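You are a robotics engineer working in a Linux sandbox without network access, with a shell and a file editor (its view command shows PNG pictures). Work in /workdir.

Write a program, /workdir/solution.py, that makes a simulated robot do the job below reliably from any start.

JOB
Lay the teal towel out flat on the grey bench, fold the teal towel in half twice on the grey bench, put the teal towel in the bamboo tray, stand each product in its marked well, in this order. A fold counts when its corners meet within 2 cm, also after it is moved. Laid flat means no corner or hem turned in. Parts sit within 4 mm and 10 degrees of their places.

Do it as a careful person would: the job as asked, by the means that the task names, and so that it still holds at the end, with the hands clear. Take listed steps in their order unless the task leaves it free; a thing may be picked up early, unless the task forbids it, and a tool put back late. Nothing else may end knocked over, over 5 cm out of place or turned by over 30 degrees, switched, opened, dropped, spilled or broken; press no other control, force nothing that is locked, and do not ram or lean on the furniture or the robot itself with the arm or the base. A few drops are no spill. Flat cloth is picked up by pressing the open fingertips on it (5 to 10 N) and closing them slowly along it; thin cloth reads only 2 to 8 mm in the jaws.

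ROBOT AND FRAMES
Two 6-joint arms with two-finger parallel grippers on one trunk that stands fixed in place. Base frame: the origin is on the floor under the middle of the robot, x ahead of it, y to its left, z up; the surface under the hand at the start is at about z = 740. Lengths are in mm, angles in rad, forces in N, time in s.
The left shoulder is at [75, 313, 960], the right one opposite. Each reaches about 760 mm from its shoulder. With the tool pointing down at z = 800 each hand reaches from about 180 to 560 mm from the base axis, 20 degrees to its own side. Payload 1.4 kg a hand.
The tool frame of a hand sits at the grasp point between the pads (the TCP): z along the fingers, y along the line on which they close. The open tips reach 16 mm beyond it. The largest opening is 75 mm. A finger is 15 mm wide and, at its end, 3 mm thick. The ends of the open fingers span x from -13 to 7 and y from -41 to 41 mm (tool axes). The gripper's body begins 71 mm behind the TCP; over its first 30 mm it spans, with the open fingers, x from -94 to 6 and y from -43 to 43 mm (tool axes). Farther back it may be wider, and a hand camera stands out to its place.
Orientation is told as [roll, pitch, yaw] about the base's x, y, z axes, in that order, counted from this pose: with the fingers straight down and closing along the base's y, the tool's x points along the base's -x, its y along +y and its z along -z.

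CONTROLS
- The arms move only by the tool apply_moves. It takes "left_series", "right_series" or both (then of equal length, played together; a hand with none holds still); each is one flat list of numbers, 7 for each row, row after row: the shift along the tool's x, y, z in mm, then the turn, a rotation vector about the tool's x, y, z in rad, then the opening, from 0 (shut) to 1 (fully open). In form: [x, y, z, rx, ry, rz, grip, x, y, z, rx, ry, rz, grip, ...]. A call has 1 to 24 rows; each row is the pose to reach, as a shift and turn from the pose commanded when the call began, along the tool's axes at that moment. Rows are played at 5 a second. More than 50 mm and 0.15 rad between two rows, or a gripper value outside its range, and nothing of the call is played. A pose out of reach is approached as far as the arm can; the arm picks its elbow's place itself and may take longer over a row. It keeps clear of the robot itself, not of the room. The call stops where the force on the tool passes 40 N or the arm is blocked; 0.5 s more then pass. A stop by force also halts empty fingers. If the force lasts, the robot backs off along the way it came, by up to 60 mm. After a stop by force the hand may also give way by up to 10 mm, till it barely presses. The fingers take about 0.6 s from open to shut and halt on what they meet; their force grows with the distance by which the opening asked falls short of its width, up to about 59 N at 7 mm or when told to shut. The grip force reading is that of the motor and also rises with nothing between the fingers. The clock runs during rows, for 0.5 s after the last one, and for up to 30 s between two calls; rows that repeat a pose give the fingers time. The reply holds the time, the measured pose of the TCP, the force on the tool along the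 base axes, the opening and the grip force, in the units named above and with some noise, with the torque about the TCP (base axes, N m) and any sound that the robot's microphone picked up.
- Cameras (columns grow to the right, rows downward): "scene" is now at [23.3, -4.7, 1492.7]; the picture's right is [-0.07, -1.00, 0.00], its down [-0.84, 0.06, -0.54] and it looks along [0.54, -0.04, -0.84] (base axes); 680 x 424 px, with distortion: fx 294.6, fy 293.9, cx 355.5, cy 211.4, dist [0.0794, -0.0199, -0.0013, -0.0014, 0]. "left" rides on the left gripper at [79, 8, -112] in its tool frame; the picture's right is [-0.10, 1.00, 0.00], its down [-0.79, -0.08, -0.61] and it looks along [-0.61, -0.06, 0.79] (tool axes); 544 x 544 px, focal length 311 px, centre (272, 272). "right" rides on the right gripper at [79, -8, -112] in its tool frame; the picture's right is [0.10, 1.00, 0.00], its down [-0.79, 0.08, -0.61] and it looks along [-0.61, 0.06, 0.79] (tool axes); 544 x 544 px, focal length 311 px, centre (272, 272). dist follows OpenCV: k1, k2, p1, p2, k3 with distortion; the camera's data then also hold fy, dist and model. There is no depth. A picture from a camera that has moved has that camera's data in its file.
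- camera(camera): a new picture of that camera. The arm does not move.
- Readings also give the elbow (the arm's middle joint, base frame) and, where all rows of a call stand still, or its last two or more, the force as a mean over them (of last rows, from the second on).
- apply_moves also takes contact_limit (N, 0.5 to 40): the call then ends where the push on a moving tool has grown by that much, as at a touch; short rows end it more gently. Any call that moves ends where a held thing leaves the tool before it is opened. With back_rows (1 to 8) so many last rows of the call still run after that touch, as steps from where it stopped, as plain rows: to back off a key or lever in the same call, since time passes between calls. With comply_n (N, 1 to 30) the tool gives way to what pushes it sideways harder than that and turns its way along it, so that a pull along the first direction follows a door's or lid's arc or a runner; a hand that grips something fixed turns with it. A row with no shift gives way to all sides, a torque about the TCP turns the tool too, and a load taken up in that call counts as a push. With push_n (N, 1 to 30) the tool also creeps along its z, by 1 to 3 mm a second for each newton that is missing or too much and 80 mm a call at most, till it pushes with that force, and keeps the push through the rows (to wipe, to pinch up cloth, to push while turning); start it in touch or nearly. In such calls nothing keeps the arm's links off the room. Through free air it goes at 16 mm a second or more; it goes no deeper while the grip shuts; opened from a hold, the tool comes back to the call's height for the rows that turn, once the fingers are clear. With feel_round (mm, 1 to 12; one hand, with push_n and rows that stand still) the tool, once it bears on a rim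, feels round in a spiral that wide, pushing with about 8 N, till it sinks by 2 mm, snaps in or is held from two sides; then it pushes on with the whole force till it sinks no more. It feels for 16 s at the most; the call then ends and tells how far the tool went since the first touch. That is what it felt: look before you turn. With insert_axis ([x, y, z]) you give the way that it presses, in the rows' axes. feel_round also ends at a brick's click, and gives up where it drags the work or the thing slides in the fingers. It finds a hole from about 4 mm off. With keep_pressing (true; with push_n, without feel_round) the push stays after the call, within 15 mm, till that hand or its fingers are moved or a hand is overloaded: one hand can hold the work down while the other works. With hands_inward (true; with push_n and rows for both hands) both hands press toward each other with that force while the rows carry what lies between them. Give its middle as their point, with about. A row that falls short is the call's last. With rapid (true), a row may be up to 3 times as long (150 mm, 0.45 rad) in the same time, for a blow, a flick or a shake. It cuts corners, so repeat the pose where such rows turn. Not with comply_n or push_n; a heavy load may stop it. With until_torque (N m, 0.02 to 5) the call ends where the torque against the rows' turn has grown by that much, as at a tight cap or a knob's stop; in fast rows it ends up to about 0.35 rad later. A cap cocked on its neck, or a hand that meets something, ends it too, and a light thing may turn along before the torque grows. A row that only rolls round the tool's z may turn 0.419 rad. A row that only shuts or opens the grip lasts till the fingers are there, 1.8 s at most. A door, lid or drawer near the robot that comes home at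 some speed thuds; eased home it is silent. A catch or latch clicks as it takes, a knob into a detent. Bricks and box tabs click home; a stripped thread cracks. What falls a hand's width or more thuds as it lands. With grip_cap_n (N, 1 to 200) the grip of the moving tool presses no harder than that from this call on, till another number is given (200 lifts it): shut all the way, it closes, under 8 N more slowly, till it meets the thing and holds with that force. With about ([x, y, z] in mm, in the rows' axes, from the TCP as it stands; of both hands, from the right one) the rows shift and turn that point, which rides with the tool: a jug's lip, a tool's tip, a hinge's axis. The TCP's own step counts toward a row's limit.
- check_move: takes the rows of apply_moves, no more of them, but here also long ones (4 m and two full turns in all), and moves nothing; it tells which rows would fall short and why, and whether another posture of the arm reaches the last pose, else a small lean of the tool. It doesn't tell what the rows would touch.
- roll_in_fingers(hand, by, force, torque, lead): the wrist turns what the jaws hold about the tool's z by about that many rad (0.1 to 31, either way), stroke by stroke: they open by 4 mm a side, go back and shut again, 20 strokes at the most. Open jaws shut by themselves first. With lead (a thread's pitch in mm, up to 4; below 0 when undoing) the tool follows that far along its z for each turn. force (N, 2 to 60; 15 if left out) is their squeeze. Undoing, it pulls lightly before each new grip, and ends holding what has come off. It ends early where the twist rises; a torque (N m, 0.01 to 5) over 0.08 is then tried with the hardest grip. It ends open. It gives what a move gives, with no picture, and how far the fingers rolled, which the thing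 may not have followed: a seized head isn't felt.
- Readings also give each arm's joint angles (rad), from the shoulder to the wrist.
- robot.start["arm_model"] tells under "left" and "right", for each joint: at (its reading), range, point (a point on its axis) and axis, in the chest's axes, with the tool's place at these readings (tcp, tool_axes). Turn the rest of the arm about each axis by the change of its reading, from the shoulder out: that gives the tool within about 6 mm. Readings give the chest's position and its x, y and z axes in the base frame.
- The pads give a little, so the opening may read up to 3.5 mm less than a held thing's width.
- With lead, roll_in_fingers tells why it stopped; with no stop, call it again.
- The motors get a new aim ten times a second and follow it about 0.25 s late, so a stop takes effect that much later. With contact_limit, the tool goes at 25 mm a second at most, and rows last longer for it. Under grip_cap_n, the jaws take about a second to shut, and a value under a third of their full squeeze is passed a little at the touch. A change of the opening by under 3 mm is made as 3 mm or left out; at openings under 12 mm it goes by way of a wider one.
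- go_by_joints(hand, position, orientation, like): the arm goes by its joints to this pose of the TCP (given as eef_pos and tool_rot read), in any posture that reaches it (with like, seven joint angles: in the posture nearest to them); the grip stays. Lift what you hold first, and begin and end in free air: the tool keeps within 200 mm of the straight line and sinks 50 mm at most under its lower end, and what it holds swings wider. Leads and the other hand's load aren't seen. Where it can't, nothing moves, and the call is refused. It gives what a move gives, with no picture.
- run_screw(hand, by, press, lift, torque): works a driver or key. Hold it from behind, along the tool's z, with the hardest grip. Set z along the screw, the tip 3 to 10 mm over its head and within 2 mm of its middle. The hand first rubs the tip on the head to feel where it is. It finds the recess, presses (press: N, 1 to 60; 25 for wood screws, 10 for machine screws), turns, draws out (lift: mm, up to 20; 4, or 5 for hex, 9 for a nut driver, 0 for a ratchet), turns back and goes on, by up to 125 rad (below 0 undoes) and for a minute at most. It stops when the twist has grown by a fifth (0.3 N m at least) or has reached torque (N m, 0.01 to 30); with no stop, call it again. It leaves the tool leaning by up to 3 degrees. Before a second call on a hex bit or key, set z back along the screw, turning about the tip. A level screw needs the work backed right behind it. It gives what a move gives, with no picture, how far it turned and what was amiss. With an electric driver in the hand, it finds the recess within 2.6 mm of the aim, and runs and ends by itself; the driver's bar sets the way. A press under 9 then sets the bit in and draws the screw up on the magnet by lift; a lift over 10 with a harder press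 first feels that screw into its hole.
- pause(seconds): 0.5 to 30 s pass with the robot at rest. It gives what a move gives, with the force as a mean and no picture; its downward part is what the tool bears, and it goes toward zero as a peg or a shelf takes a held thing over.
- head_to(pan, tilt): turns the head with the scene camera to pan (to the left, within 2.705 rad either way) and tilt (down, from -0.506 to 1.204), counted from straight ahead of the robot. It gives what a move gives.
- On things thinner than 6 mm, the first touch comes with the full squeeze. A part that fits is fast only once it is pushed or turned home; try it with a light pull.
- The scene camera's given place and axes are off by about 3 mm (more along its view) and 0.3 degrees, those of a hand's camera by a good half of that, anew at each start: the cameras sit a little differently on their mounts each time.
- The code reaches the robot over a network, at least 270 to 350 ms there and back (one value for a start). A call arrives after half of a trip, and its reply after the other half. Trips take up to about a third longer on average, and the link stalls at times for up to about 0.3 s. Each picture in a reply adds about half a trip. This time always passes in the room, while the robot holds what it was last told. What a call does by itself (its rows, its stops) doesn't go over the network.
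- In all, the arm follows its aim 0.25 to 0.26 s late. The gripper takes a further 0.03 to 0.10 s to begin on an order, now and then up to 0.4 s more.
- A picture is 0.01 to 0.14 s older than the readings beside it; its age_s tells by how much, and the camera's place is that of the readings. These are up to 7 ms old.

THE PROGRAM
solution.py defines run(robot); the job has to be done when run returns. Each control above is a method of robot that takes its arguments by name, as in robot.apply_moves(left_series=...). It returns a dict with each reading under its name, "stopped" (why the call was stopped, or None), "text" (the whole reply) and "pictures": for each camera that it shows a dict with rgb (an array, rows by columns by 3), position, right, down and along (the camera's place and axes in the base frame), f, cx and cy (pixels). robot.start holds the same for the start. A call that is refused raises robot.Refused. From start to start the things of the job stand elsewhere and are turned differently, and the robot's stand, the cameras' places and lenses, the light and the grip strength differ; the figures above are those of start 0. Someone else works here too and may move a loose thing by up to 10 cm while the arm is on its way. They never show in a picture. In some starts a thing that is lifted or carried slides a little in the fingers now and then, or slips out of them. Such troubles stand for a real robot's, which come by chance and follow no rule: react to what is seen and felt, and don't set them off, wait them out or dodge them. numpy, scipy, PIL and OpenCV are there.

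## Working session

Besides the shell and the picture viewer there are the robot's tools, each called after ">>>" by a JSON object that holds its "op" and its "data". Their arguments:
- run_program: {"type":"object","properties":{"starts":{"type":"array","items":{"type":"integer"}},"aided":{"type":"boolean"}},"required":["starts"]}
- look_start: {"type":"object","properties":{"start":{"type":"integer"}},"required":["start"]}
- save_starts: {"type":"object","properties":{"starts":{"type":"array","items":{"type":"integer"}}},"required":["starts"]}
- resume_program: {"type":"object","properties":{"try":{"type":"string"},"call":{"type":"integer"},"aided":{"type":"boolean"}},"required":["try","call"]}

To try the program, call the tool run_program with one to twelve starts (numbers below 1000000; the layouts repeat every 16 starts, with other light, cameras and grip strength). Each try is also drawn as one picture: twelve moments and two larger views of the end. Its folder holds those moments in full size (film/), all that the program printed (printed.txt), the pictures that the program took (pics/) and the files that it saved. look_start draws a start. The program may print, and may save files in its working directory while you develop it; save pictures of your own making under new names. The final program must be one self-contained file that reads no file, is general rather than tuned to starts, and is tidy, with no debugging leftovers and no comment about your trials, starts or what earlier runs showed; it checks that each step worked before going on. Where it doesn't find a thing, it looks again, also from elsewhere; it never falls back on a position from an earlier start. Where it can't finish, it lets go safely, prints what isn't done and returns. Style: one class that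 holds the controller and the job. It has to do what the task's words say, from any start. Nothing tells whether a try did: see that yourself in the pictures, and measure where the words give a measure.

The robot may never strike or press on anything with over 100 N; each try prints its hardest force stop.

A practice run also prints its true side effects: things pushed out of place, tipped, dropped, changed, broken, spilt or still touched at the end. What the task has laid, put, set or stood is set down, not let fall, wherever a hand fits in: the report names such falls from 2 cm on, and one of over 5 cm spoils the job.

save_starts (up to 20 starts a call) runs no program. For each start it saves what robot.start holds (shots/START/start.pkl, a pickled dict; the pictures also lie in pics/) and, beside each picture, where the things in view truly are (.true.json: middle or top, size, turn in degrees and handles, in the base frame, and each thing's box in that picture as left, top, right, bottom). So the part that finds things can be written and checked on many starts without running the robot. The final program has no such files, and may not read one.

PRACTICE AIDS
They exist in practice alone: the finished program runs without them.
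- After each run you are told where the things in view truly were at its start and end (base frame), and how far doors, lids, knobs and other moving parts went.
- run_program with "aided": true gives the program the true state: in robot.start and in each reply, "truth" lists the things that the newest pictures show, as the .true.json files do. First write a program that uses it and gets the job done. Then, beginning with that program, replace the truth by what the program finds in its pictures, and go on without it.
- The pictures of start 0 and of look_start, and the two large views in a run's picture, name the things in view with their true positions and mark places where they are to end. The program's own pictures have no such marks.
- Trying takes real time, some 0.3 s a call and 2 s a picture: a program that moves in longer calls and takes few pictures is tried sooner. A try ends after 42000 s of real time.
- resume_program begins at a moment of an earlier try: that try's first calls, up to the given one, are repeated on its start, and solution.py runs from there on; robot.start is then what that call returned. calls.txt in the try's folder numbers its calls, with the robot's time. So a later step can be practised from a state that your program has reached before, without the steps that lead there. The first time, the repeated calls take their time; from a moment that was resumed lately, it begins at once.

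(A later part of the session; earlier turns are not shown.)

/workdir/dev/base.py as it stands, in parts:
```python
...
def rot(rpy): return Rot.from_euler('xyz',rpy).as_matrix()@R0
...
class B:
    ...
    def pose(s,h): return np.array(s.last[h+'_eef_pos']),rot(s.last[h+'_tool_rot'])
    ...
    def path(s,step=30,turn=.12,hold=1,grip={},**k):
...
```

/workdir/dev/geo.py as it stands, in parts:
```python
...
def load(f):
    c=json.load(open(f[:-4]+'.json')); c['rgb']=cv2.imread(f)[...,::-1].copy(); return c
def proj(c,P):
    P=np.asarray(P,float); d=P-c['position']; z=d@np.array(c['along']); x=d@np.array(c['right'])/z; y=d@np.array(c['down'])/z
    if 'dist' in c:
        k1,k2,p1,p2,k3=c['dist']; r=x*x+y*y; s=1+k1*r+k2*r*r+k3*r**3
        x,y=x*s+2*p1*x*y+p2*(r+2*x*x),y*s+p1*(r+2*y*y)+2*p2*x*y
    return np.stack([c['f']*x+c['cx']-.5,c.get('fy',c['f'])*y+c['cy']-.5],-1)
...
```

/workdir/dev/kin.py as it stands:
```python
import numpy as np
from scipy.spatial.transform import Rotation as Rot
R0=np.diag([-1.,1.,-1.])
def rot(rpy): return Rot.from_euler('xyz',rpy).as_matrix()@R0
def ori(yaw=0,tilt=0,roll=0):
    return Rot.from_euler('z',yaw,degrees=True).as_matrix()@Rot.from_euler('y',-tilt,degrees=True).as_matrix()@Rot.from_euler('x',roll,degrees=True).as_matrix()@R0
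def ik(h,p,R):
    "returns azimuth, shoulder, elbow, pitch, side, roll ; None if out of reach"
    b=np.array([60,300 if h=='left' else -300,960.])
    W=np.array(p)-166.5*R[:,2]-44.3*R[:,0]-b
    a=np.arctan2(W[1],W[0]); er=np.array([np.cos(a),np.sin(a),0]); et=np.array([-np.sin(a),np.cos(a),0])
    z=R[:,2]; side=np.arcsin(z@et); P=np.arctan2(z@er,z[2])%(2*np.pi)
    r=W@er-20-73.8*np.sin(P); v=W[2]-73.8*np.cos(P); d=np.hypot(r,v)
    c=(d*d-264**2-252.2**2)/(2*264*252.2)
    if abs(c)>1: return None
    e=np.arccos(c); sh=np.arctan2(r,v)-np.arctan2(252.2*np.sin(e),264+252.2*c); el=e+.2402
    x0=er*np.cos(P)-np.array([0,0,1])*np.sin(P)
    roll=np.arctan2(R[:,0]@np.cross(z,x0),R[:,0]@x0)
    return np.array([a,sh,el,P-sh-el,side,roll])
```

View /workdir/tmp/a.png

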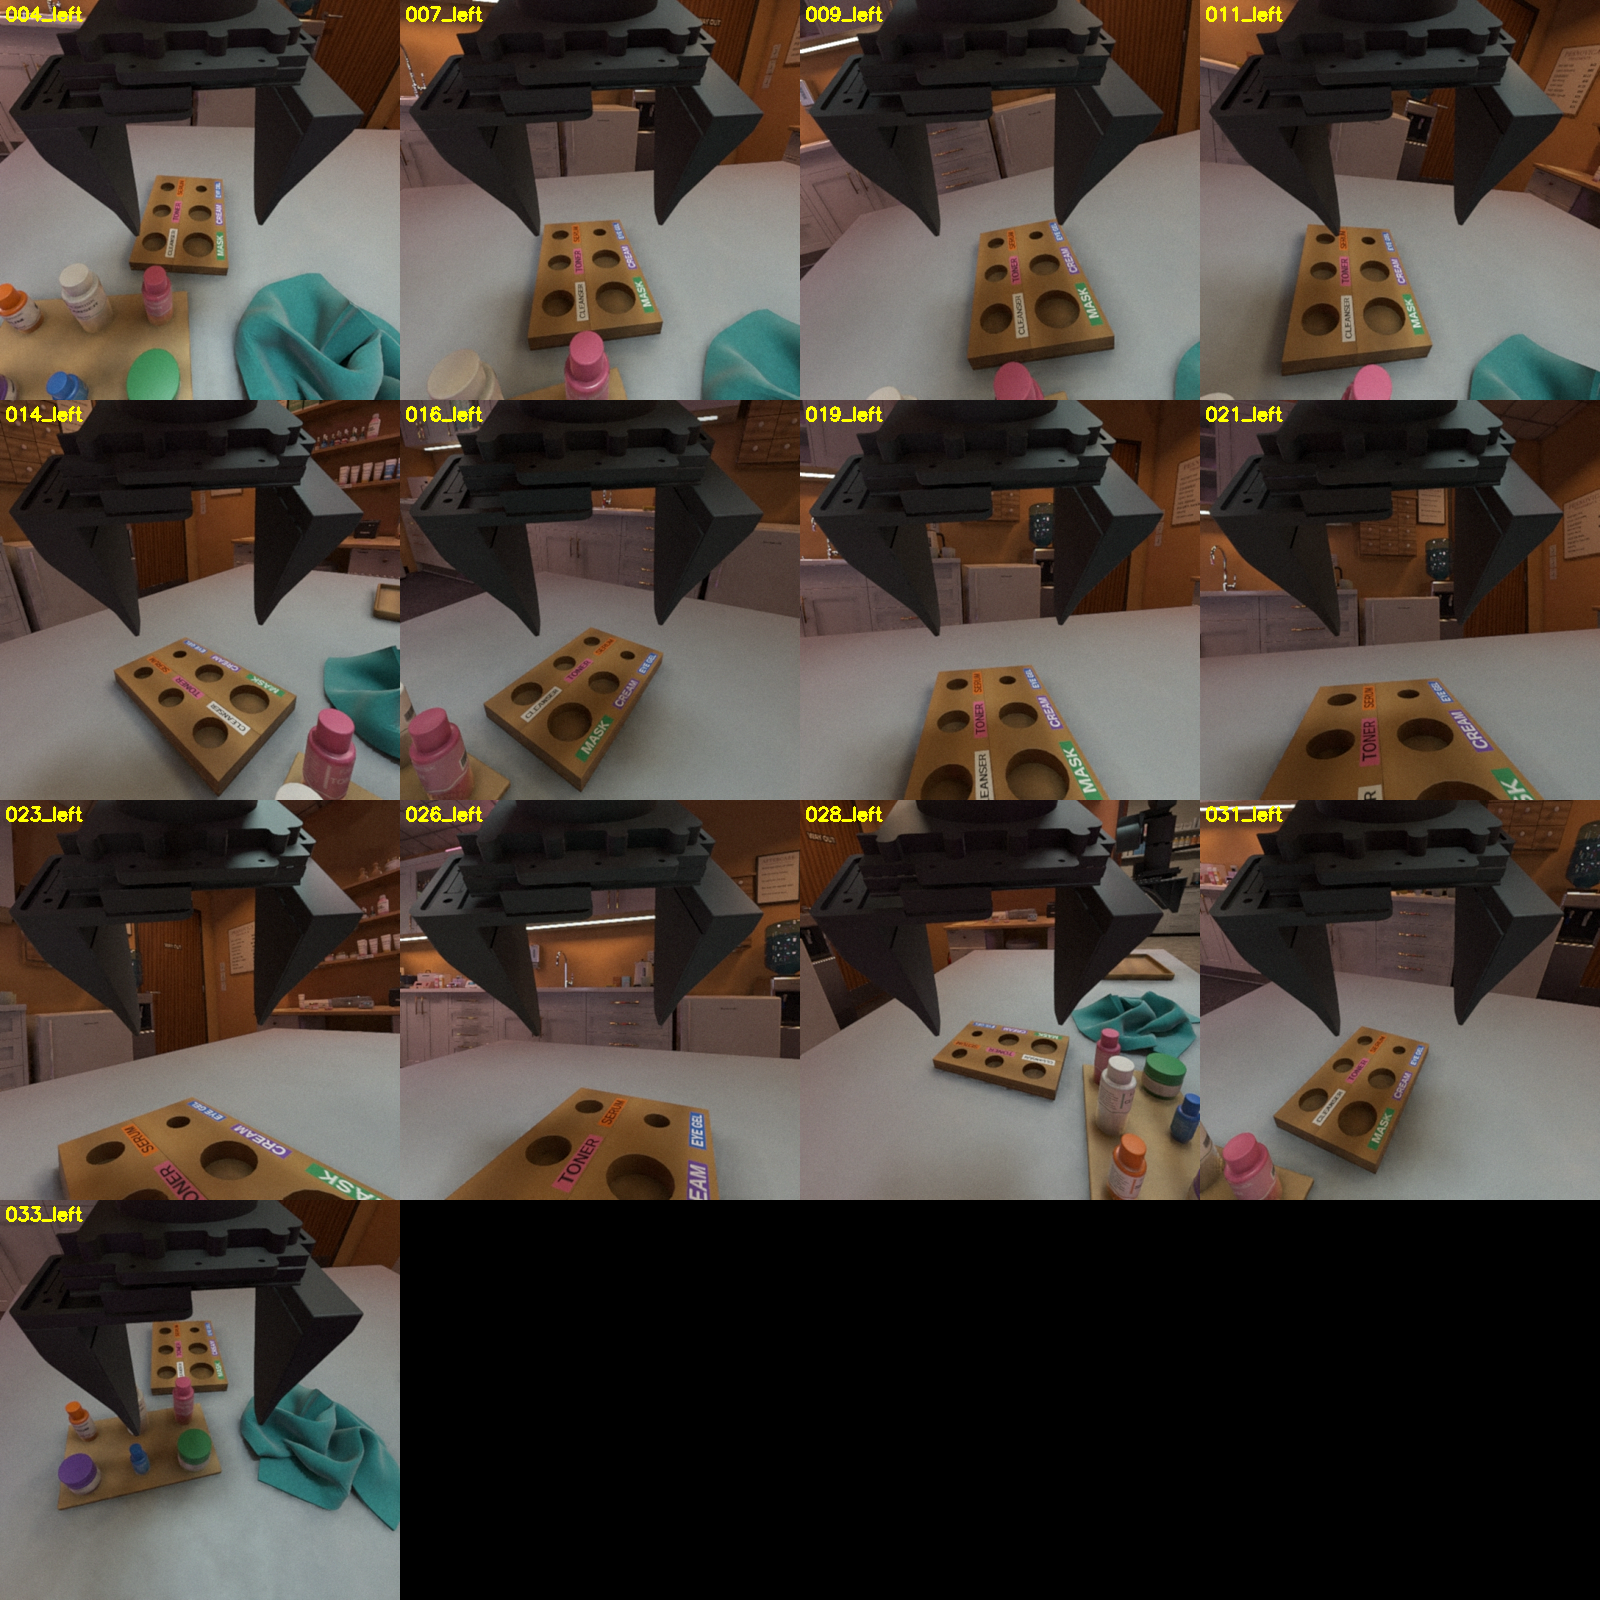

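```bash
cd /workdir; cat > dev/caddy.py <<'EOF'
from geo import *
WELLS={'cleanser':(-64,37.5,17.2),'toner':(0,37.5,15.2),'serum':(64,37.5,13.2),'mask':(-64,-24.5,22.2),'cream':(0,-24.5,19.2),'eye':(64,-24.5,10.7)}
COL={'cleanser':(225,212,200),'toner':(190,85,105),'serum':(190,80,25),'mask':(70,150,90),'cream':(120,75,145),'eye':(60,90,150)}
WOOD=np.array((160,112,62.))
LAB=(25.5,6,-25.,-32.)
def lab_y(y): return 12.5 if y>0 else -56.5
def template(S):
    im=np.full((int(150*2),int(220*2),3),150,'f4'); P=lambda x,y:(int((x+110)*2),int((y+75)*2))
    cv2.rectangle(im,P(-100,-65),P(100,65),tuple(WOOD),-1)
    for n,(x,y,r) in WELLS.items():
        cv2.circle(im,P(x,y),int(r*2),tuple(WOOD*.5),-1); cv2.rectangle(im,P(x-25.5,lab_y(y)-6),P(x+25.5,lab_y(y)+6),COL[n],-1)
    return cv2.resize(im,None,fx=S/2,fy=S/2,interpolation=cv2.INTER_AREA)
def feat(im,S):
    L=np.log(im.astype('f4')+12); F=np.dstack([L.mean(2),1.5*(L[...,0]-L[...,1]),1.5*(L[...,2]-L[...,1])])
    return cv2.GaussianBlur(F,(0,0),2*S)-cv2.GaussianBlur(F,(0,0),12*S)
def coarse(c,x0,x1,y0,y1,yaws,S=.4):
    X,Y=np.meshgrid(np.arange(x0-135,x1+135,1/S),np.arange(y0-135,y1+135,1/S))
    F=feat(cv2.remap(c['rgb'],proj(c,np.dstack([X,Y,X*0+760])).astype('f4'),None,cv2.INTER_LINEAR,borderMode=cv2.BORDER_REPLICATE),S)
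    T=feat(template(S),S); n=int(270*S); best=(-1,)
    for a in yaws:
        M=cv2.getRotationMatrix2D(((T.shape[1]-1)/2,(T.shape[0]-1)/2),-a,1); M[:,2]+=[n/2-(T.shape[1]-1)/2,n/2-(T.shape[0]-1)/2]
        r=cv2.matchTemplate(F,cv2.warpAffine(T,M,(n,n)),cv2.TM_CCORR_NORMED); _,v,_,l=cv2.minMaxLoc(r)
        if v>best[0]: best=(v,x0+l[0]/S,y0+l[1]/S,a)
    return best
def edges():
    P=[];N=[];C=[];G=[]
    for i,(n,(x,y,r)) in enumerate(WELLS.items()):
        for a in np.arange(0,2*np.pi,np.pi/14): d=np.array([np.cos(a),np.sin(a),0]); P.append([x,y,0]+r*d);N.append(d);C.append([1,1,1]);G.append(i)
        k=np.log(WOOD)-np.log(COL[n])
        for s in(-1,1):
            for t in np.linspace(-22,22,8): P.append([x+t,lab_y(y)+6*s,0]);N.append([0,s,0]);C.append(k);G.append(6+i)
            for t in(-3,0,3): P.append([x+25.5*s,lab_y(y)+t,0]);N.append([s,0,0]);C.append(k);G.append(6+i)
    for s in(-1,1):
        for t in np.linspace(-95,95,24): P.append([t,65*s,0]);N.append([0,s,0]);C.append([-.3,.3,1]);G.append(12)
        for t in np.linspace(-60,60,16): P.append([100*s,t,0]);N.append([s,0,0]);C.append([-.3,.3,1]);G.append(12)
    C=np.array(C,float)
    return np.array(P,float),np.array(N,float),C/np.linalg.norm(C,axis=1)[:,None],np.array(G)
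def moved(c,d,pivot):
    R=Rot.from_rotvec(d[3:]).as_matrix(); o=dict(c); o['position']=pivot+R@(c['position']-pivot)+d[:3]
    for k in('right','down','along'): o[k]=R@c[k]
    return o
def refine(c,pose,sig=(15,.08),dbg=None,spans=(14,10,6,4,3,2,2)):
    P,N,C,G=edges(); R=Rot.from_euler('z',pose[2],degrees=True).as_matrix(); P=P@R.T+[pose[0],pose[1],760]; N=N@R.T
    C=C.copy(); C[(G==12)&(((c['position']-P)*N).sum(1)>0)]=-np.ones(3)/3**.5
    L=cv2.GaussianBlur(np.log(c['rgb'].astype('f4')+12),(0,0),.8); d=np.zeros(6); pv=np.array(c['position']); W0=np.diag(1/np.repeat(sig,3)**2)
    dark=cv2.dilate((c['rgb'].max(2)<0).astype('u1'),np.ones((5,5)))
    for span in spans:
        k=moved(c,d,pv); p=proj(k,P); t=proj(k,P+np.cross([0,0,1],N)*.1)-p; n=np.c_[t[:,1],-t[:,0]]; n/=np.linalg.norm(n,axis=1)[:,None]; n*=np.sign(((proj(k,P+N*.1)-p)*n).sum(1))[:,None]
        s=np.arange(-span-1,span+1.1,.5); q=(p[:,None]+s[:,None]*n[:,None]).astype('f4')
        v=(cv2.remap(L,q,None,cv2.INTER_LINEAR,borderMode=cv2.BORDER_REPLICATE)*C[:,None]).sum(2); g=v[:,2:]-v[:,:-2]; s=s[1:-1]
        j=np.argmax(np.minimum(g,.12)[:,1:-1]*(1-.4*(s[1:-1]/span)**2)+g[:,1:-1]*.2,1)+1; i=np.arange(len(P))
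        for _ in range(3): j=np.clip(j+(g[i,j+1]>g[i,j])*1-(g[i,j-1]>g[i,j])*1,1,len(s)-2)
        a,b,e=g[i,j-1],g[i,j],g[i,j+1]; off=s[j]+np.clip(.25*(a-e)/np.minimum(a-2*b+e,-1e-6),-.5,.5)
        ins=(p>2).all(1)&(p<np.array(c['rgb'].shape[1::-1])-3).all(1); ok=(b>.03)&ins; tgt=p+off[:,None]*n
        for it in range(4):
            f=lambda d:((proj(moved(c,d,pv),P)-tgt)*n).sum(1)
            r=f(d); J=np.array([(f(d+e)-r)/e.sum() for e in np.diag([.01]*3+[1e-4]*3)]).T
            w=ok/(1+(r/(span*.2))**2)**2/(span*.3)**2
            d=d-np.linalg.solve(J.T@(J*w[:,None])+W0,J.T@(w*r)+W0@d)
    k=moved(c,d,pv); good=ok&(abs(r)<.8)
    if dbg is not None:
        im=cv2.resize(c['rgb'][...,::-1],None,fx=2,fy=2)
        for q,o in zip(proj(k,P),good): cv2.circle(im,tuple((q*2+1).astype(int)),1,(0,255,0) if o else (0,0,255),-1)
        dbg.append(im)
    return k,d,good.sum()/max(1,ins.sum()),good.sum(),(P,N,G,good,r,n)
EOF
cat > tmp/t3.py <<'EOF'
import sys; sys.path.insert(0,'dev')
from caddy import *; from kin import *
out={}
for st in (0,2,4,9):
    s,l=pickle.load(open(f'runs/009_start{st}/log.pkl','rb'))
    T={t['name']:t for t in s['truth']}['facial caddy']; pose=(*T['centre'][:2],T['yaw']); dbg=[]
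    print('start',st,pose); out[st]=[]
    for i,e in enumerate(l):
        if e[0]!='camera': continue
        h=e[1]['camera']; c=e[2]['pictures'][h]; r=l[i-1][2]
        if h=='scene':
            b=coarse(c,500,850,-50,400,range(0,360,5)); print(b); 
            k,d,q,n,_=refine(c,pose,(3,.005),spans=(3,2,2)); print('scene',d[:3].round(1),np.degrees(d[3:]).round(2),q); continue
        b=coarse(c,pose[0]-50,pose[0]+50,pose[1]-50,pose[1]+50,pose[2]+np.arange(-9,10,3))
        k,d,q,n,x=refine(c,b[1:],dbg=dbg)
        k=moved(k,np.array([pose[0]-b[1],pose[1]-b[2],0,0,0,np.radians(pose[2]-b[3])]),np.array([b[1],b[2],760]))
        M=lambda c:np.array([c['right'],c['down'],c['along']]).T
        E=M(k)@np.linalg.inv(M(c)); p=np.array(r[h+'_eef_pos']); dp=k['position']+E@(p-c['position'])-p; w=Rot.from_matrix(E).as_rotvec()
        R=rot(r[h+'_tool_rot'])
        print(h[0],'%.2f %.2f %3d'%(b[0],q,n),'tcp',dp.round(1),'rot',np.degrees(w).round(1),'tool',np.degrees(R.T@w).round(1),ik(h,p,R).round(2) if ik(h,p,R) is not None else '')
        out[st].append((h,p,R,dp,w,q,n,r[h+'_joint angles'],c,k,x,b))
    if st==0: cv2.imwrite('tmp/a.png',cv2.resize(np.vstack([np.hstack([x[:700] for x in dbg[i:i+3]]) for i in (0,6,13,19)]),None,fx=.55,fy=.55,interpolation=cv2.INTER_AREA))
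pickle.dump(out,open('tmp/cal.pkl','wb'))
EOF
python3 tmp/t3.py
```

```text
start 0 (657.0, 210.0, 38.0)
(0.5568748116493225, 650.0, 205.0, 40)
scene [-1.2  0.1  2.3] [ 0.05 -0.23  0.17] 0.7894736842105263
l 0.55 0.79 299 tcp [-1.7 -0.7  0.9] rot [-1.1 -1.3  1.6] tool [ 0.8 -1.3 -1.8] [-0.19  0.67  1.14  1.15  0.03 -0.19]
l 0.57 0.81 308 tcp [-2.8 -1.7  1.2] rot [-1.3 -1.2  1.3] tool [ 0.4 -1.4 -1.6] [-0.14  0.62  1.35  0.74 -0.01  0.03]
l 0.64 0.79 300 tcp [-1.7 -0.3  0.7] rot [-1.7 -1.4  1.4] tool [ 0.7 -1.1 -2.2] [-0.23  0.72  1.2   0.8   0.28 -0.05]
l 0.61 0.81 308 tcp [-2.6 -1.2  2. ] rot [-1.1 -0.8  1.2] tool [ 0.3 -1.3 -1.2] [-0.05  0.73  1.17  0.83 -0.31  0.11]
l 0.54 0.83 317 tcp [-2.8 -0.   1.1] rot [-1.  -0.9  1.4] tool [-0.6 -1.3 -1.2] [ 0.04  0.79  1.06  0.91 -0.38  0.75]
l 0.70 0.74 281 tcp [-0.2 -2.2  1.2] rot [-1.5 -1.2  1.4] tool [ 1.  -0.3 -2.2] [-0.35  0.82  1.01  0.95  0.39 -0.8 ]
l 0.64 0.81 291 tcp [-3.1 -1.9  1.7] rot [-1.5 -1.   1.1] tool [ 0.3 -1.2 -1.6] [-0.15  0.67  1.45  0.33 -0.01  0.02]
l 0.55 0.72 231 tcp [-2.8 -2.4  2.2] rot [-1.5 -0.9  0.8] tool [ 0.3 -1.1 -1.5] [-0.14  0.81  1.46 -0.   -0.02  0.02]
l 0.47 0.78 201 tcp [-3.1 -1.5  2.2] rot [-1.2 -0.3  0.8] tool [-0.1 -1.  -1.1] [-0.05  0.91  1.21  0.25 -0.48  0.45]
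l 0.49 0.69 165 tcp [-1.4 -0.9  1.5] rot [-1.7 -1.3  0.9] tool [ 0.6 -0.7 -2.2] [-0.24  0.9   1.23  0.22  0.43 -0.4 ]
l 0.48 0.76 287 tcp [0.1 2.1 2. ] rot [-0.9 -0.9  1.3] tool [-0.8 -1.2 -1.1] [ 0.18  1.16  0.29  1.43 -0.43  1.1 ]
l 0.66 0.72 275 tcp [ 2.5 -8.3  3.5] rot [-1.4 -0.5  1.8] tool [ 0.5  0.5 -2.2] 
l 0.41 0.72 272 tcp [-2.1 -0.1  0.8] rot [-0.7 -1.5  1.4] tool [ 0.5 -1.6 -1.4] [-0.14  0.4   1.57  1.19  0.01  0.03]
r 0.33 0.60 228 tcp [-8.4  1.8  7.7] rot [ 1.1 -2.2 -1.3] tool [ 0.7 -2.4  1.1] [ 0.71  0.38  1.68  0.83 -0.02  0.1 ]
r 0.32 0.65 247 tcp [-5.5 -2.6  8.7] rot [ 1.1 -2.  -0.6] tool [ 0.8 -2.2  0.3] [ 0.63  0.48  1.55  0.68  0.06 -0.14]
r 0.26 0.42 160 tcp [-1.8 -2.1  5.6] rot [ 0.6 -2.2 -0.3] tool [ 1.1 -1.8 -0.7] [ 0.54  0.54  1.47  0.76  0.36 -0.24]
r 0.28 0.60 227 tcp [-6.4 -1.4  9.7] rot [ 1.4 -1.9 -0.7] tool [ 0.7 -2.2  1.1] [ 0.74  0.48  1.59  0.62 -0.23 -0.05]
r 0.36 0.63 238 tcp [ 1.5 -3.9  6. ] rot [ 0.7 -2.  -0.5] tool [ 1.5 -1.6 -0.1] [ 0.45  0.6   1.36  0.8   0.24 -0.55]
r 0.31 0.46 174 tcp [ 3.6 -3.7  3.2] rot [ 0.4 -1.9 -0.3] tool [ 1.7 -0.7 -0.7] [ 0.33  0.79  1.13  0.95  0.45 -1.  ]
r 0.29 0.56 212 tcp [-3.6 10.2 -0.3] rot [ 1.3 -2.6 -1.4] tool [ 0.  -2.9  1.5] [ 0.84  0.55  1.45  0.76 -0.23  0.53]
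r 0.33 0.64 242 tcp [-5.6 -0.7  7.4] rot [ 1.4 -1.8 -0.7] tool [ 0.6 -2.3  0.5] [ 0.63  0.63  1.55  0.18  0.04 -0.04]
r 0.22 0.42 160 tcp [ 10.5  20.3 -11.6] rot [ 0.8 -3.3 -1.7] tool [ 0.6 -3.4  1.7] [ 0.82  0.53  1.62  0.91 -0.05  0.47]
r 0.07 0.10  38 tcp [58.5 10.7  2.8] rot [0.2 0.1 6. ] tool [-0.7 -0.1 -6. ] [ 0.86  0.53  1.62  0.91 -0.   -0.01]
start 2 (654.0, 155.0, 75.0)
(0.5040478110313416, 650.0, 150.0, 75)
scene [ 1.4  1.1 -0.4] [ 0.   -0.12  0.24] 0.8657894736842106
l 0.45 0.83 314 tcp [-1.5  3.3 -1.6] rot [ 1.5  1.  -0.6] tool [-1.4  1.   0.8] [-0.32  0.73  1.04  1.2   0.05 -0.31]
l 0.46 0.86 326 tcp [-2.7  1.1 -3.6] rot [ 1.8  1.2 -0.5] tool [-1.2  1.5  1.1] [-0.26  0.66  1.29  0.76  0.04 -0.08]
l 0.51 0.89 338 tcp [-1.5  3.6 -2.3] rot [ 1.8  1.4 -0.3] tool [-1.2  1.4  1.3] [-0.34  0.79  1.06  0.9   0.33 -0.16]
l 0.47 0.89 338 tcp [-1.8  1.3 -4.6] rot [ 1.6  1.1 -0.4] tool [-1.1  1.5  0.5] [-0.17  0.75  1.15  0.81 -0.26  0.  ]
l 0.45 0.89 338 tcp [-1.6  0.6 -3. ] rot [ 1.6  1.2 -0.2] tool [-0.1  2.   0.4] [-0.07  0.77  1.09  0.86 -0.33  0.64]
l 0.62 0.89 337 tcp [-1.9  3.7 -3.2] rot [ 1.9  1.4 -0.3] tool [-1.9  0.2  1.5] [-0.45  0.96  0.74  1.12  0.42 -0.9 ]
l 0.41 0.89 340 tcp [-1.2  1.4 -5.9] rot [ 2.   1.5 -0.1] tool [-1.2  1.8  1.2] [-0.26  0.7   1.39  0.36  0.06 -0.06]
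l 0.31 0.23  85 tcp [-14.8   3.   -0. ] rot [ 0.1  1.7 -0.5] tool [0.5 1.7 0.2] [-0.26  0.83  1.41  0.03  0.06 -0.06]
l 0.28 0.89 259 tcp [ 1.1  1.1 -7.6] rot [1.7 1.2 0.3] tool [-0.5  2.   0.2] [-0.16  0.91  1.21  0.22 -0.41  0.36]
l 0.36 0.30  92 tcp [-15.2   4.9  -2.1] rot [ 0.6  0.1 -3.3] tool [ 2.2 -0.1  2.5] [-0.34  0.96  1.1   0.32  0.51 -0.49]
l 0.39 0.87 332 tcp [-6.4  1.4 -2.9] rot [ 1.2  1.4 -0.2] tool [ 0.8  1.7 -0.1] [ 0.11  1.13  0.34  1.47 -0.42  1.15]
l 0.58 0.87 331 tcp [-4.8  6.8 -4.3] rot [ 1.9  1.4 -0.3] tool [-1.9  0.3  1.2] [-0.5   1.08  0.37  1.41  0.36 -0.93]
l 0.41 0.71 270 tcp [-1.3  1.5  0.9] rot [ 1.4  0.9 -1. ] tool [-1.2  1.1  1. ] [-0.29  0.43  1.51  1.21  0.01 -0.11]
r 0.17 0.66 252 tcp [ -0.2 -14.7   0.7] rot [-2.8  2.   3.3] tool [ 0.2  3.2 -3.4] [ 0.71  0.37  1.68  0.83 -0.02  0.1 ]
r 0.23 0.59 226 tcp [ -0.4 -16.1  -1.3] rot [-2.9  1.8  3.7] tool [-0.9  3.3 -3.7] [ 0.64  0.48  1.56  0.67  0.06 -0.14]
r 0.17 0.37 142 tcp [ -1.9 -22.5   2.2] rot [-1.5  1.8  3.5] tool [-1.6  3.  -2.4] [ 0.54  0.54  1.47  0.76  0.35 -0.24]
r 0.10 0.32 120 tcp [21.5 -5.8 -5.4] rot [3.2 3.8 8.5] tool [-8.  -1.  -5.6] [ 0.74  0.48  1.58  0.64 -0.24 -0.05]
r 0.28 0.63 238 tcp [  1.3 -14.2   1.4] rot [-2.2  2.   3.4] tool [-2.   2.9 -2.9] [ 0.45  0.61  1.34  0.81  0.23 -0.55]
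r 0.34 0.51 193 tcp [  5.  -11.6   0.4] rot [-1.3  1.8  3.5] tool [-3.1  1.6 -2.3] [ 0.33  0.78  1.14  0.94  0.45 -0.99]
r 0.20 0.64 245 tcp [  1.2 -19.3  -2.7] rot [-3.4  2.1  3.9] tool [ 0.8  2.9 -4.7] [ 0.84  0.55  1.44  0.77 -0.23  0.53]
r 0.14 0.72 275 tcp [  1.2 -12.2 -10.4] rot [-4.1  1.2  3. ] tool [-0.4  3.5 -3.8] [ 0.63  0.63  1.55  0.18  0.04 -0.05]
r 0.08 0.17  64 tcp [ 16.6 -32.2   1.5] rot [0.5 1.1 5.5] tool [-1.3  0.8 -5.4] [ 0.82  0.53  1.63  0.9  -0.04  0.47]
r 0.05 0.18  67 tcp [ 25.7 -70.1  -7.3] rot [1.4 0.9 8.1] tool [-2.4 -0.5 -7.9] [ 0.86  0.53  1.62  0.9  -0.   -0.01]
start 4 (647.0, 181.0, 169.0)
(0.5741564631462097, 650.0, 180.0, 170)
scene [-1.8  0.2  0.6] [ 0.18  0.1  -0.17] 0.8394736842105263
l 0.55 0.82 312 tcp [-2.7  5.5  5.8] rot [-1.1  1.9 -0.2] tool [ 1.1  1.9 -0. ] [-0.27  0.66  1.15  1.15  0.04 -0.26]
l 0.58 0.83 317 tcp [-3.7  4.6  1.5] rot [-1.2  1.8 -0.8] tool [1.7 1.5 0.1] [-0.21  0.61  1.37  0.74  0.02 -0.03]
l 0.58 0.81 309 tcp [-2.7  4.3 -0.8] rot [-0.9  1.6 -0.5] tool [1.3 1.4 0.3] [-0.3   0.72  1.19  0.82  0.31 -0.12]
l 0.63 0.80 305 tcp [-2.8  4.9  2.5] rot [-1.2  1.6 -0.9] tool [ 1.7  1.4 -0.2] [-0.12  0.7   1.22  0.79 -0.28  0.05]
l 0.61 0.74 280 tcp [-0.6  6.4  0.8] rot [-1.7  1.5 -1. ] tool [ 2.5 -0.2 -0.3] [-0.02  0.74  1.15  0.85 -0.35  0.69]
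l 0.53 0.88 336 tcp [-2.9  3.5 -1.5] rot [-0.7  1.8 -0.6] tool [0.  1.9 0.7] [-0.41  0.84  0.97  1.    0.41 -0.86]
l 0.60 0.80 286 tcp [-3.5  3.5 -2.2] rot [-0.6  1.7 -1.1] tool [1.4 1.6 0.3] [-0.21  0.65  1.48  0.32  0.02 -0.02]
l 0.44 0.70 212 tcp [-3.2  3.8 -4.3] rot [-0.5  1.6 -1.4] tool [1.5 1.5 0.3] [-0.21  0.79  1.49 -0.01  0.02 -0.02]
l 0.47 0.66 173 tcp [-2.2  4.7 -3.4] rot [-0.8  1.4 -1.4] tool [ 2.1  0.5 -0.3] [-0.11  0.88  1.27  0.2  -0.43  0.4 ]
l 0.45 0.76 197 tcp [-1.1  4.6 -5.8] rot [-0.6  1.5 -1.4] tool [1.1 1.6 0.8] [-0.3   0.89  1.25  0.24  0.48 -0.45]
l 0.50 0.76 288 tcp [-0.8  5.8 -1.9] rot [-2.4  1.2 -0.6] tool [ 2.2 -1.6 -0.5] [ 0.16  1.12  0.35  1.48 -0.43  1.21]
l 0.45 0.88 334 tcp [-3.4  3.9 -0.8] rot [-0.5  2.  -0.2] tool [-0.6  1.9  0.5] [-0.52  1.1   0.32  1.52  0.4  -1.11]
l 0.41 0.62 235 tcp [-3.6  4.7  9.4] rot [-1.2  1.6 -0.2] tool [1.5 1.4 0.2] [-0.22  0.37  1.59  1.18  0.01 -0.05]
r 0.37 0.58 221 tcp [-2.8 -0.9  4.4] rot [ 0.9 -0.  -0.1] tool [-0.7 -0.5  0.3] [ 0.71  0.38  1.68  0.83 -0.02  0.1 ]
r 0.39 0.60 229 tcp [-2.5  0.1  3.8] rot [ 0.7 -0.2  0.1] tool [-0.4 -0.6  0.1] [ 0.64  0.48  1.55  0.68  0.06 -0.13]
r 0.29 0.42 158 tcp [ 1.4  2.1 -0. ] rot [1.5 0.  0.1] tool [-1.  -1.   0.1] [ 0.54  0.54  1.48  0.75  0.36 -0.24]
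r 0.42 0.59 226 tcp [-5.1 -2.5  5.4] rot [0.4 0.  0.1] tool [-0.3 -0.3  0.1] [ 0.73  0.48  1.59  0.63 -0.24 -0.05]
r 0.42 0.54 204 tcp [-0.7 -0.4  1.7] rot [ 1.  -0.4  0. ] tool [-0.1 -1.1  0. ] [ 0.45  0.61  1.35  0.81  0.24 -0.55]
r 0.35 0.49 187 tcp [ 0.7 -1.   1.8] rot [ 1.1 -0.4  0.1] tool [ 0.1 -1.1 -0.2] [ 0.34  0.79  1.13  0.95  0.45 -1.  ]
r 0.38 0.55 208 tcp [-3.   0.2  3.6] rot [0.6 0.1 0.1] tool [-0.5 -0.1  0.2] [ 0.83  0.55  1.45  0.76 -0.22  0.52]
r 0.52 0.62 235 tcp [-2.  -0.5  2.1] rot [ 0.4 -0.3  0.3] tool [-0.3 -0.5 -0.1] [ 0.63  0.63  1.55  0.18  0.05 -0.04]
r 0.19 0.36 136 tcp [ 0.2 -1.4 -0.7] rot [ 0.9 -0.4  0.2] tool [-0.7 -0.7 -0.1] [ 0.82  0.53  1.62  0.91 -0.04  0.47]
r 0.09 0.15  56 tcp [33.5 85.8  2.3] rot [-0.7  0.9 -5.6] tool [0.3 1.1 5.6] [ 0.86  0.53  1.62  0.9   0.   -0.01]
start 9 (637.0, 105.0, -6.0)
(0.5075892806053162, 642.5, 107.5, 355)
scene [-3.  -1.1  1.2] [-0.1   0.14  0.04] 0.8263157894736842
l 0.55 0.70 266 tcp [-3.4 -7.7  4.3] rot [-2.8 -0.9  2.4] tool [ 2.4 -0.9 -2.8] [-0.43  0.76  0.99  1.23  0.07 -0.42]
l 0.53 0.68 259 tcp [-4.1 -6.5  4.9] rot [-3.2 -1.2  1.3] tool [ 2.1 -1.7 -2.4] [-0.38  0.66  1.29  0.77  0.09 -0.18]
l 0.59 0.68 257 tcp [-3.4 -6.1  1.6] rot [-3.4 -1.2  1.7] tool [ 2.1 -1.  -3.2] [-0.45  0.82  1.01  0.95  0.37 -0.26]
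l 0.54 0.70 267 tcp [-3.2 -3.5  3.7] rot [-3.1 -1.5  1. ] tool [ 2.1 -2.5 -1.5] [-0.28  0.72  1.21  0.76 -0.21 -0.1 ]
l 0.49 0.71 268 tcp [-3.7 -0.8  4.7] rot [-2.9 -1.4  1.1] tool [ 0.4 -3.  -1.5] [-0.18  0.72  1.21  0.78 -0.28  0.54]
l 0.56 0.66 252 tcp [ 5.1 -8.4 -1.4] rot [-3.  -0.9  2.2] tool [ 1.6  0.7 -3.4] [-0.55  1.09  0.5   1.28  0.45 -1.01]
l 0.52 0.65 216 tcp [-4.  -4.9  4.5] rot [-3.2 -1.5  0.3] tool [ 2.1 -2.  -2.1] [-0.37  0.7   1.41  0.35  0.13 -0.15]
l 0.33 0.64 176 tcp [-6.2 -4.6  6.6] rot [-2.9 -1.4 -0.1] tool [ 1.7 -1.9 -1.9] [-0.37  0.84  1.4   0.04  0.14 -0.12]
l 0.31 0.67 159 tcp [-6.2 -1.4  7.2] rot [-2.9 -1.2 -0.1] tool [ 1.  -2.7 -1.1] [-0.26  0.89  1.26  0.16 -0.33  0.29]
l 0.44 0.58 133 tcp [-2.2 -2.1  2.6] rot [-3.2 -1.8  0.5] tool [ 1.9 -0.6 -3.1] [-0.44  0.99  1.04  0.4   0.58 -0.57]
l 0.37 0.70 267 tcp [5.6 2.8 2.1] rot [-2.4 -1.8  1.8] tool [-1.5 -2.9 -1.3] [ 0.04  1.08  0.37  1.55 -0.41  1.23]
l 0.61 0.69 264 tcp [  8.  -10.9   1.9] rot [-3.1 -0.5  2.2] tool [ 1.9  0.5 -3.3] 
l 0.43 0.64 243 tcp [-6.6 -9.   5. ] rot [-2.8 -1.2  2.5] tool [ 2.5 -1.6 -2.5] [-0.42  0.42  1.52  1.2   0.01 -0.26]
r 0.15 0.74 281 tcp [  2.6 -23.1   0.1] rot [-2.8  2.2 -0.6] tool [1.2 3.4 0.3] [ 0.71  0.37  1.68  0.83 -0.02  0.1 ]
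r 0.12 0.19  73 tcp [-18.7  40.8  -4.9] rot [-2.1 -0.6 -2.2] tool [2.6 1.  1.1] [ 0.64  0.48  1.55  0.68  0.05 -0.13]
r 0.13 0.18  67 tcp [-17.1   4.5  -1. ] rot [-0.3  0.  -4.2] tool [ 2.  -0.7  3.7] [ 0.54  0.54  1.47  0.76  0.36 -0.24]
r 0.20 0.73 278 tcp [  2.7 -20.5  -3.9] rot [-2.4  2.2 -0.9] tool [ 0.5  3.3 -0.1] [ 0.73  0.48  1.59  0.63 -0.23 -0.05]
r 0.12 0.20  76 tcp [-12.8   1.9  -6. ] rot [ 1.4  0.3 -4.4] tool [ 1.  -1.   4.4] [ 0.45  0.61  1.35  0.8   0.23 -0.55]
r 0.14 0.23  87 tcp [-20.7   1.7   6.6] rot [-0.8  2.  -3.6] tool [0.2 1.1 4.1] [ 0.33  0.78  1.14  0.94  0.45 -1.  ]
r 0.27 0.73 277 tcp [  1.7 -20.7  -2.6] rot [-2.7  1.7 -0.8] tool [ 2.3  2.4 -0.2] [ 0.84  0.55  1.45  0.76 -0.23  0.53]
r 0.14 0.16  60 tcp [-8.5  1.6 -4.6] rot [-0.6 -2.3 -1.6] tool [ 2.5 -1.4 -0.2] [ 0.63  0.62  1.55  0.17  0.04 -0.05]
r 0.18 0.27 101 tcp [-10.9 -45.6   1.9] rot [-0.9  0.9  0.8] tool [ 0.5  1.2 -0.9] [ 0.82  0.53  1.63  0.91 -0.04  0.47]
r 0.06 0.18  68 tcp [-29.1 -39.8   0.8] rot [0.2 0.2 3.2] tool [-0.5 -0.1 -3.2] [ 0.85  0.53  1.62  0.91 -0.   -0.01]
```

```bash
cd /workdir; cat >> dev/kin.py <<'EOF'
def axes(h,p,R):
    b=np.array([60,300 if h=='left' else -300,960.])
    W=np.array(p)-166.5*R[:,2]-44.3*R[:,0]; w=W-b
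    a=np.arctan2(w[1],w[0]); er=np.array([np.cos(a),np.sin(a),0]); et=np.array([-np.sin(a),np.cos(a),0]); ez=np.array([0,0,1.])
    z=R[:,2]; P=np.arctan2(z@er,z[2])%(2*np.pi); dirn=er*np.sin(P)+ez*np.cos(P)
    r=w@er-20-73.8*np.sin(P); v=w[2]-73.8*np.cos(P); d=np.hypot(r,v)
    c=np.clip((d*d-264**2-252.2**2)/(2*264*252.2),-1,1)
    e=np.arccos(c); sh=np.arctan2(r,v)-np.arctan2(252.2*np.sin(e),264+252.2*c)
    S=b+20*er
    return np.array([b,S,S+264*(er*np.sin(sh)+ez*np.cos(sh)),W-73.8*dirn,W,W]),np.array([ez,et,et,et,np.cross(dirn,et),z])
EOF
cat > tmp/t4.py <<'EOF'
import sys; sys.path.insert(0,'dev')
from caddy import *; from kin import *
from scipy.optimize import least_squares
D=pickle.load(open('tmp/cal.pkl','rb'))
POSE={0:(657,210,38),2:(654,155,75),4:(647,181,169),9:(637,105,-6)}
# model residual per group
acc={}
for st in D:
  for h,p,R,dp,w,q,n,qq,c,k,x,b in D[st]:
    if h=='left' and q>.6:
        P,N,G,good,r,nn=x; kk=moved(k,np.zeros(6),np.zeros(3))
        Pm,Nm,_,_=edges(); Rz=Rot.from_euler('z',POSE[st][2],degrees=True).as_matrix(); Pw=Pm@Rz.T+[*POSE[st][:2],760]
        sc=((proj(k,Pw+Nm@Rz.T)-proj(k,Pw))*nn).sum(1)
        for i in np.where(abs(r)<1.8)[0]: acc.setdefault(i,[]).append(-r[i]/sc[i])
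m=np.array([np.median(acc.get(i,[0])) for i in range(len(Pm))])
for g in range(13):
    i=G==g
    if g<6: print(g,np.linalg.lstsq(np.c_[Nm[i,:2],np.ones(i.sum())],m[i],rcond=None)[0].round(2))
    else: print(g,[(a,np.median(m[i&(Nm[:,:2]@a>.9)]).round(2).item()) for a in [(1,0),(-1,0),(0,1),(0,-1)]])
def tw(h,p,R):
    A,Z=axes(h,p,R); return np.c_[np.cross(Z,p-A),Z].T
for st in D:
  for h in('left','right'):
    V=[v for v in D[st] if v[0]==h and v[5]>.45]
    if len(V)<3: continue
    A=[];y=[]
    for _,p,R,dp,w,*_ in V:
        J=tw(h,p,R); e=np.array([0,0,1.]); cad=np.array([*POSE[st][:2],760.])
        Cc=np.array([[1,0,0,0,0,0],[0,1,0,0,0,0],[*np.cross(e,p-cad),0,0,1]]).T
        M=np.r_[R,np.zeros((3,3))]
        Wt=np.diag([1,1,1,250,250,250])
        A.append(Wt@np.c_[J,Cc,M]); y.append(Wt@np.r_[dp,w])
    A=np.vstack(A);y=np.concatenate(y); pr=np.diag(1/np.array([.05]*6+[.3,.3,.005]+[1.5]*3))
    x=np.linalg.lstsq(np.r_[A,pr],np.r_[y,np.zeros(12)],rcond=None)[0]; r=(y-A@x).reshape(-1,6)
    print(st,h,len(V),np.degrees(x[:6]).round(2),x[6:8].round(1),np.degrees(x[8]).round(2),x[9:].round(1),'rms',r[:,:3].std(0).round(1),np.degrees(r[:,3:].std(0)/250).round(2))
    if h=='left': print(np.c_[r[:,:3],np.degrees(r[:,3:]/250)].round(1).T)
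EOF
python3 tmp/t4.py
```

```text
0 [-0.07  0.15 -0.17]
1 [ 0.03  0.16 -0.16]
2 [ 0.29  0.17 -0.29]
3 [-0.12 -0.34 -0.22]
4 [ 0.05 -0.38 -0.24]
5 [ 0.46 -0.47 -0.64]
6 [((1, 0), -0.1), ((-1, 0), 0.09), ((0, 1), 0.13), ((0, -1), -0.21)]
7 [((1, 0), 0.48), ((-1, 0), -0.32), ((0, 1), 0.46), ((0, -1), -0.07)]
8 [((1, 0), -1.25), ((-1, 0), -0.58), ((0, 1), -1.32), ((0, -1), -1.49)]
9 [((1, 0), -0.87), ((-1, 0), -0.27), ((0, 1), -0.4), ((0, -1), -0.53)]
10 [((1, 0), 0.78), ((-1, 0), 0.14), ((0, 1), 0.29), ((0, -1), -0.18)]
11 [((1, 0), 0.59), ((-1, 0), -0.39), ((0, 1), 0.37), ((0, -1), -0.05)]
12 [((1, 0), 0.05), ((-1, 0), 0.02), ((0, 1), -0.15), ((0, -1), 1.39)]
0 left 13 [ 0.16 -1.06  1.6  -1.72 -0.55 -1.47] [-0. -0.] 0.05 [ 2.9 -0.5 -0.5] rms [0.5 1.5 0.7] [0.1  0.27 0.13]
[[ 0.1 -0.1  0.4 -0.2 -0.9 -0.  -0.1  0.3 -0.4 -0.2 -0.6  0.2  1.1]
 [ 1.7 -0.2  1.4  0.  -0.6  1.3 -0.7 -1.3 -1.9  1.3  0.1 -3.2  2. ]
 [ 0.2  0.1  0.2 -0.  -0.5  0.1 -0.1 -0.6 -0.7 -0.7 -0.6  1.5  1.6]
 [-0.1 -0.  -0.2  0.   0.  -0.   0.   0.1  0.1 -0.  -0.1  0.1 -0. ]
 [-0.2 -0.2 -0.1 -0.1 -0.2  0.1 -0.   0.   0.2  0.1 -0.2  0.7 -0.4]
 [ 0.1 -0.   0.1 -0.   0.1  0.1  0.1  0.  -0.   0.1 -0.1  0.3 -0.3]]
0 right 7 [ 0.4  -0.9   0.64 -2.09 -0.73  0.74] [-0.1 -0. ] -0.27 [ 8.   0.1 -4.3] rms [2.4 2.4 3.2] [0.14 0.26 0.36]
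2 left 11 [-0.14  1.09 -1.78  2.34  1.04  0.96] [-0. -0.] 0.25 [ 0.  -0.2  1.4] rms [0.8 0.9 0.8] [0.13 0.19 0.14]
[[ 0.9 -1.3  0.5 -0.1  0.6  0.8 -1.   0.7 -0.5 -1.2  0.1]
 [ 0.5 -1.2  0.5 -0.5 -0.9 -0.2 -0.8 -0.2  0.8  2.3 -0.5]
 [ 0.3 -0.5  0.  -0.4  1.1 -0.  -1.1 -0.9  1.5 -0.7  0.2]
 [-0.2  0.  -0.1  0.1  0.2 -0.1  0.2  0.2  0.1 -0.2 -0.1]
 [-0.3 -0.1 -0.  -0.1 -0.1  0.1  0.2  0.2  0.   0.2 -0.4]
 [ 0.1 -0.2  0.  -0.1  0.   0.1 -0.2  0.   0.3  0.2 -0.2]]
2 right 6 [-0.6   1.4  -2.51  4.52  0.29 -3.63] [0.1 0. ] 0.76 [ 1.4 -2.3 -1.1] rms [2.  1.3 2. ] [0.21 0.15 0.27]
4 left 13 [ 0.84  1.15 -1.86  2.1  -1.67  0.18] [0.3 0. ] -0.79 [ 1.6 -0.1 -3.2] rms [1.5 0.9 1.6] [0.21 0.14 0.16]
[[ 0.3 -1.1  0.3  0.1  1.5  1.2 -1.3 -1.4  0.3  0.7  2.6  3.1 -2.5]
 [ 1.2  0.2  0.3 -0.6  0.5  0.1 -0.9 -0.6 -1.8  1.8  0.2 -1.   0.7]
 [ 2.9  0.6 -0.1  0.9  0.  -0.4 -0.5 -0.4 -0.9 -1.  -2.4  0.3  3.9]
 [ 0.1 -0.1  0.   0.1 -0.3  0.1  0.2  0.2  0.1 -0.  -0.6  0.2  0.1]
 [ 0.1  0.1 -0.2  0.1  0.2 -0.1  0.1  0.  -0.  -0.2  0.1 -0.1 -0.1]
 [ 0.2 -0.   0.2 -0.1 -0.3  0.   0.  -0.  -0.1 -0.1 -0.2  0.2 -0.1]]
4 right 7 [-0.07 -0.47  0.17 -0.21  0.66 -0.24] [-0. -0.] -0.27 [ 2.5 -1.6 -1.5] rms [1.  0.9 1.5] [0.2  0.05 0.07]
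9 left 13 [ 0.57 -1.68  2.98 -3.46 -2.22 -1.21] [ 0.1 -0.1] 0.57 [ 3.3 -1.6 -3.2] rms [2.  1.5 2.4] [0.19 0.17 0.33]
[[-2.4 -0.6 -1.4  0.1  0.1  2.   0.8 -1.1 -0.7 -1.6  3.5  4.2 -2.4]
 [ 0.  -1.2  0.1  0.2  0.5  1.5 -1.3 -2.2 -2.1  3.1  1.6 -0.4 -0.7]
 [ 1.8  2.2  1.1 -1.5  0.8 -4.   0.6  1.2  0.5 -0.2 -2.7 -2.2  5.5]
 [ 0.3 -0.   0.  -0.2 -0.1  0.4 -0.1  0.2 -0.1  0.2 -0.1  0.3  0.1]
 [ 0.2  0.   0.1 -0.4 -0.   0.2 -0.2 -0.1 -0.1 -0.2  0.   0.3 -0.2]
 [ 0.4 -0.   0.3 -0.2 -0.2  0.6 -0.4 -0.3 -0.4  0.  -0.1  0.6  0.1]]
9 right 3 [-1.46  0.8  -1.14  3.6  -0.5  -0.17] [ 0.  -0.1] 0.69 [ 1.1 -1.6 -0.7] rms [0.9 1.6 0.8] [0.2  0.09 0.09]
```

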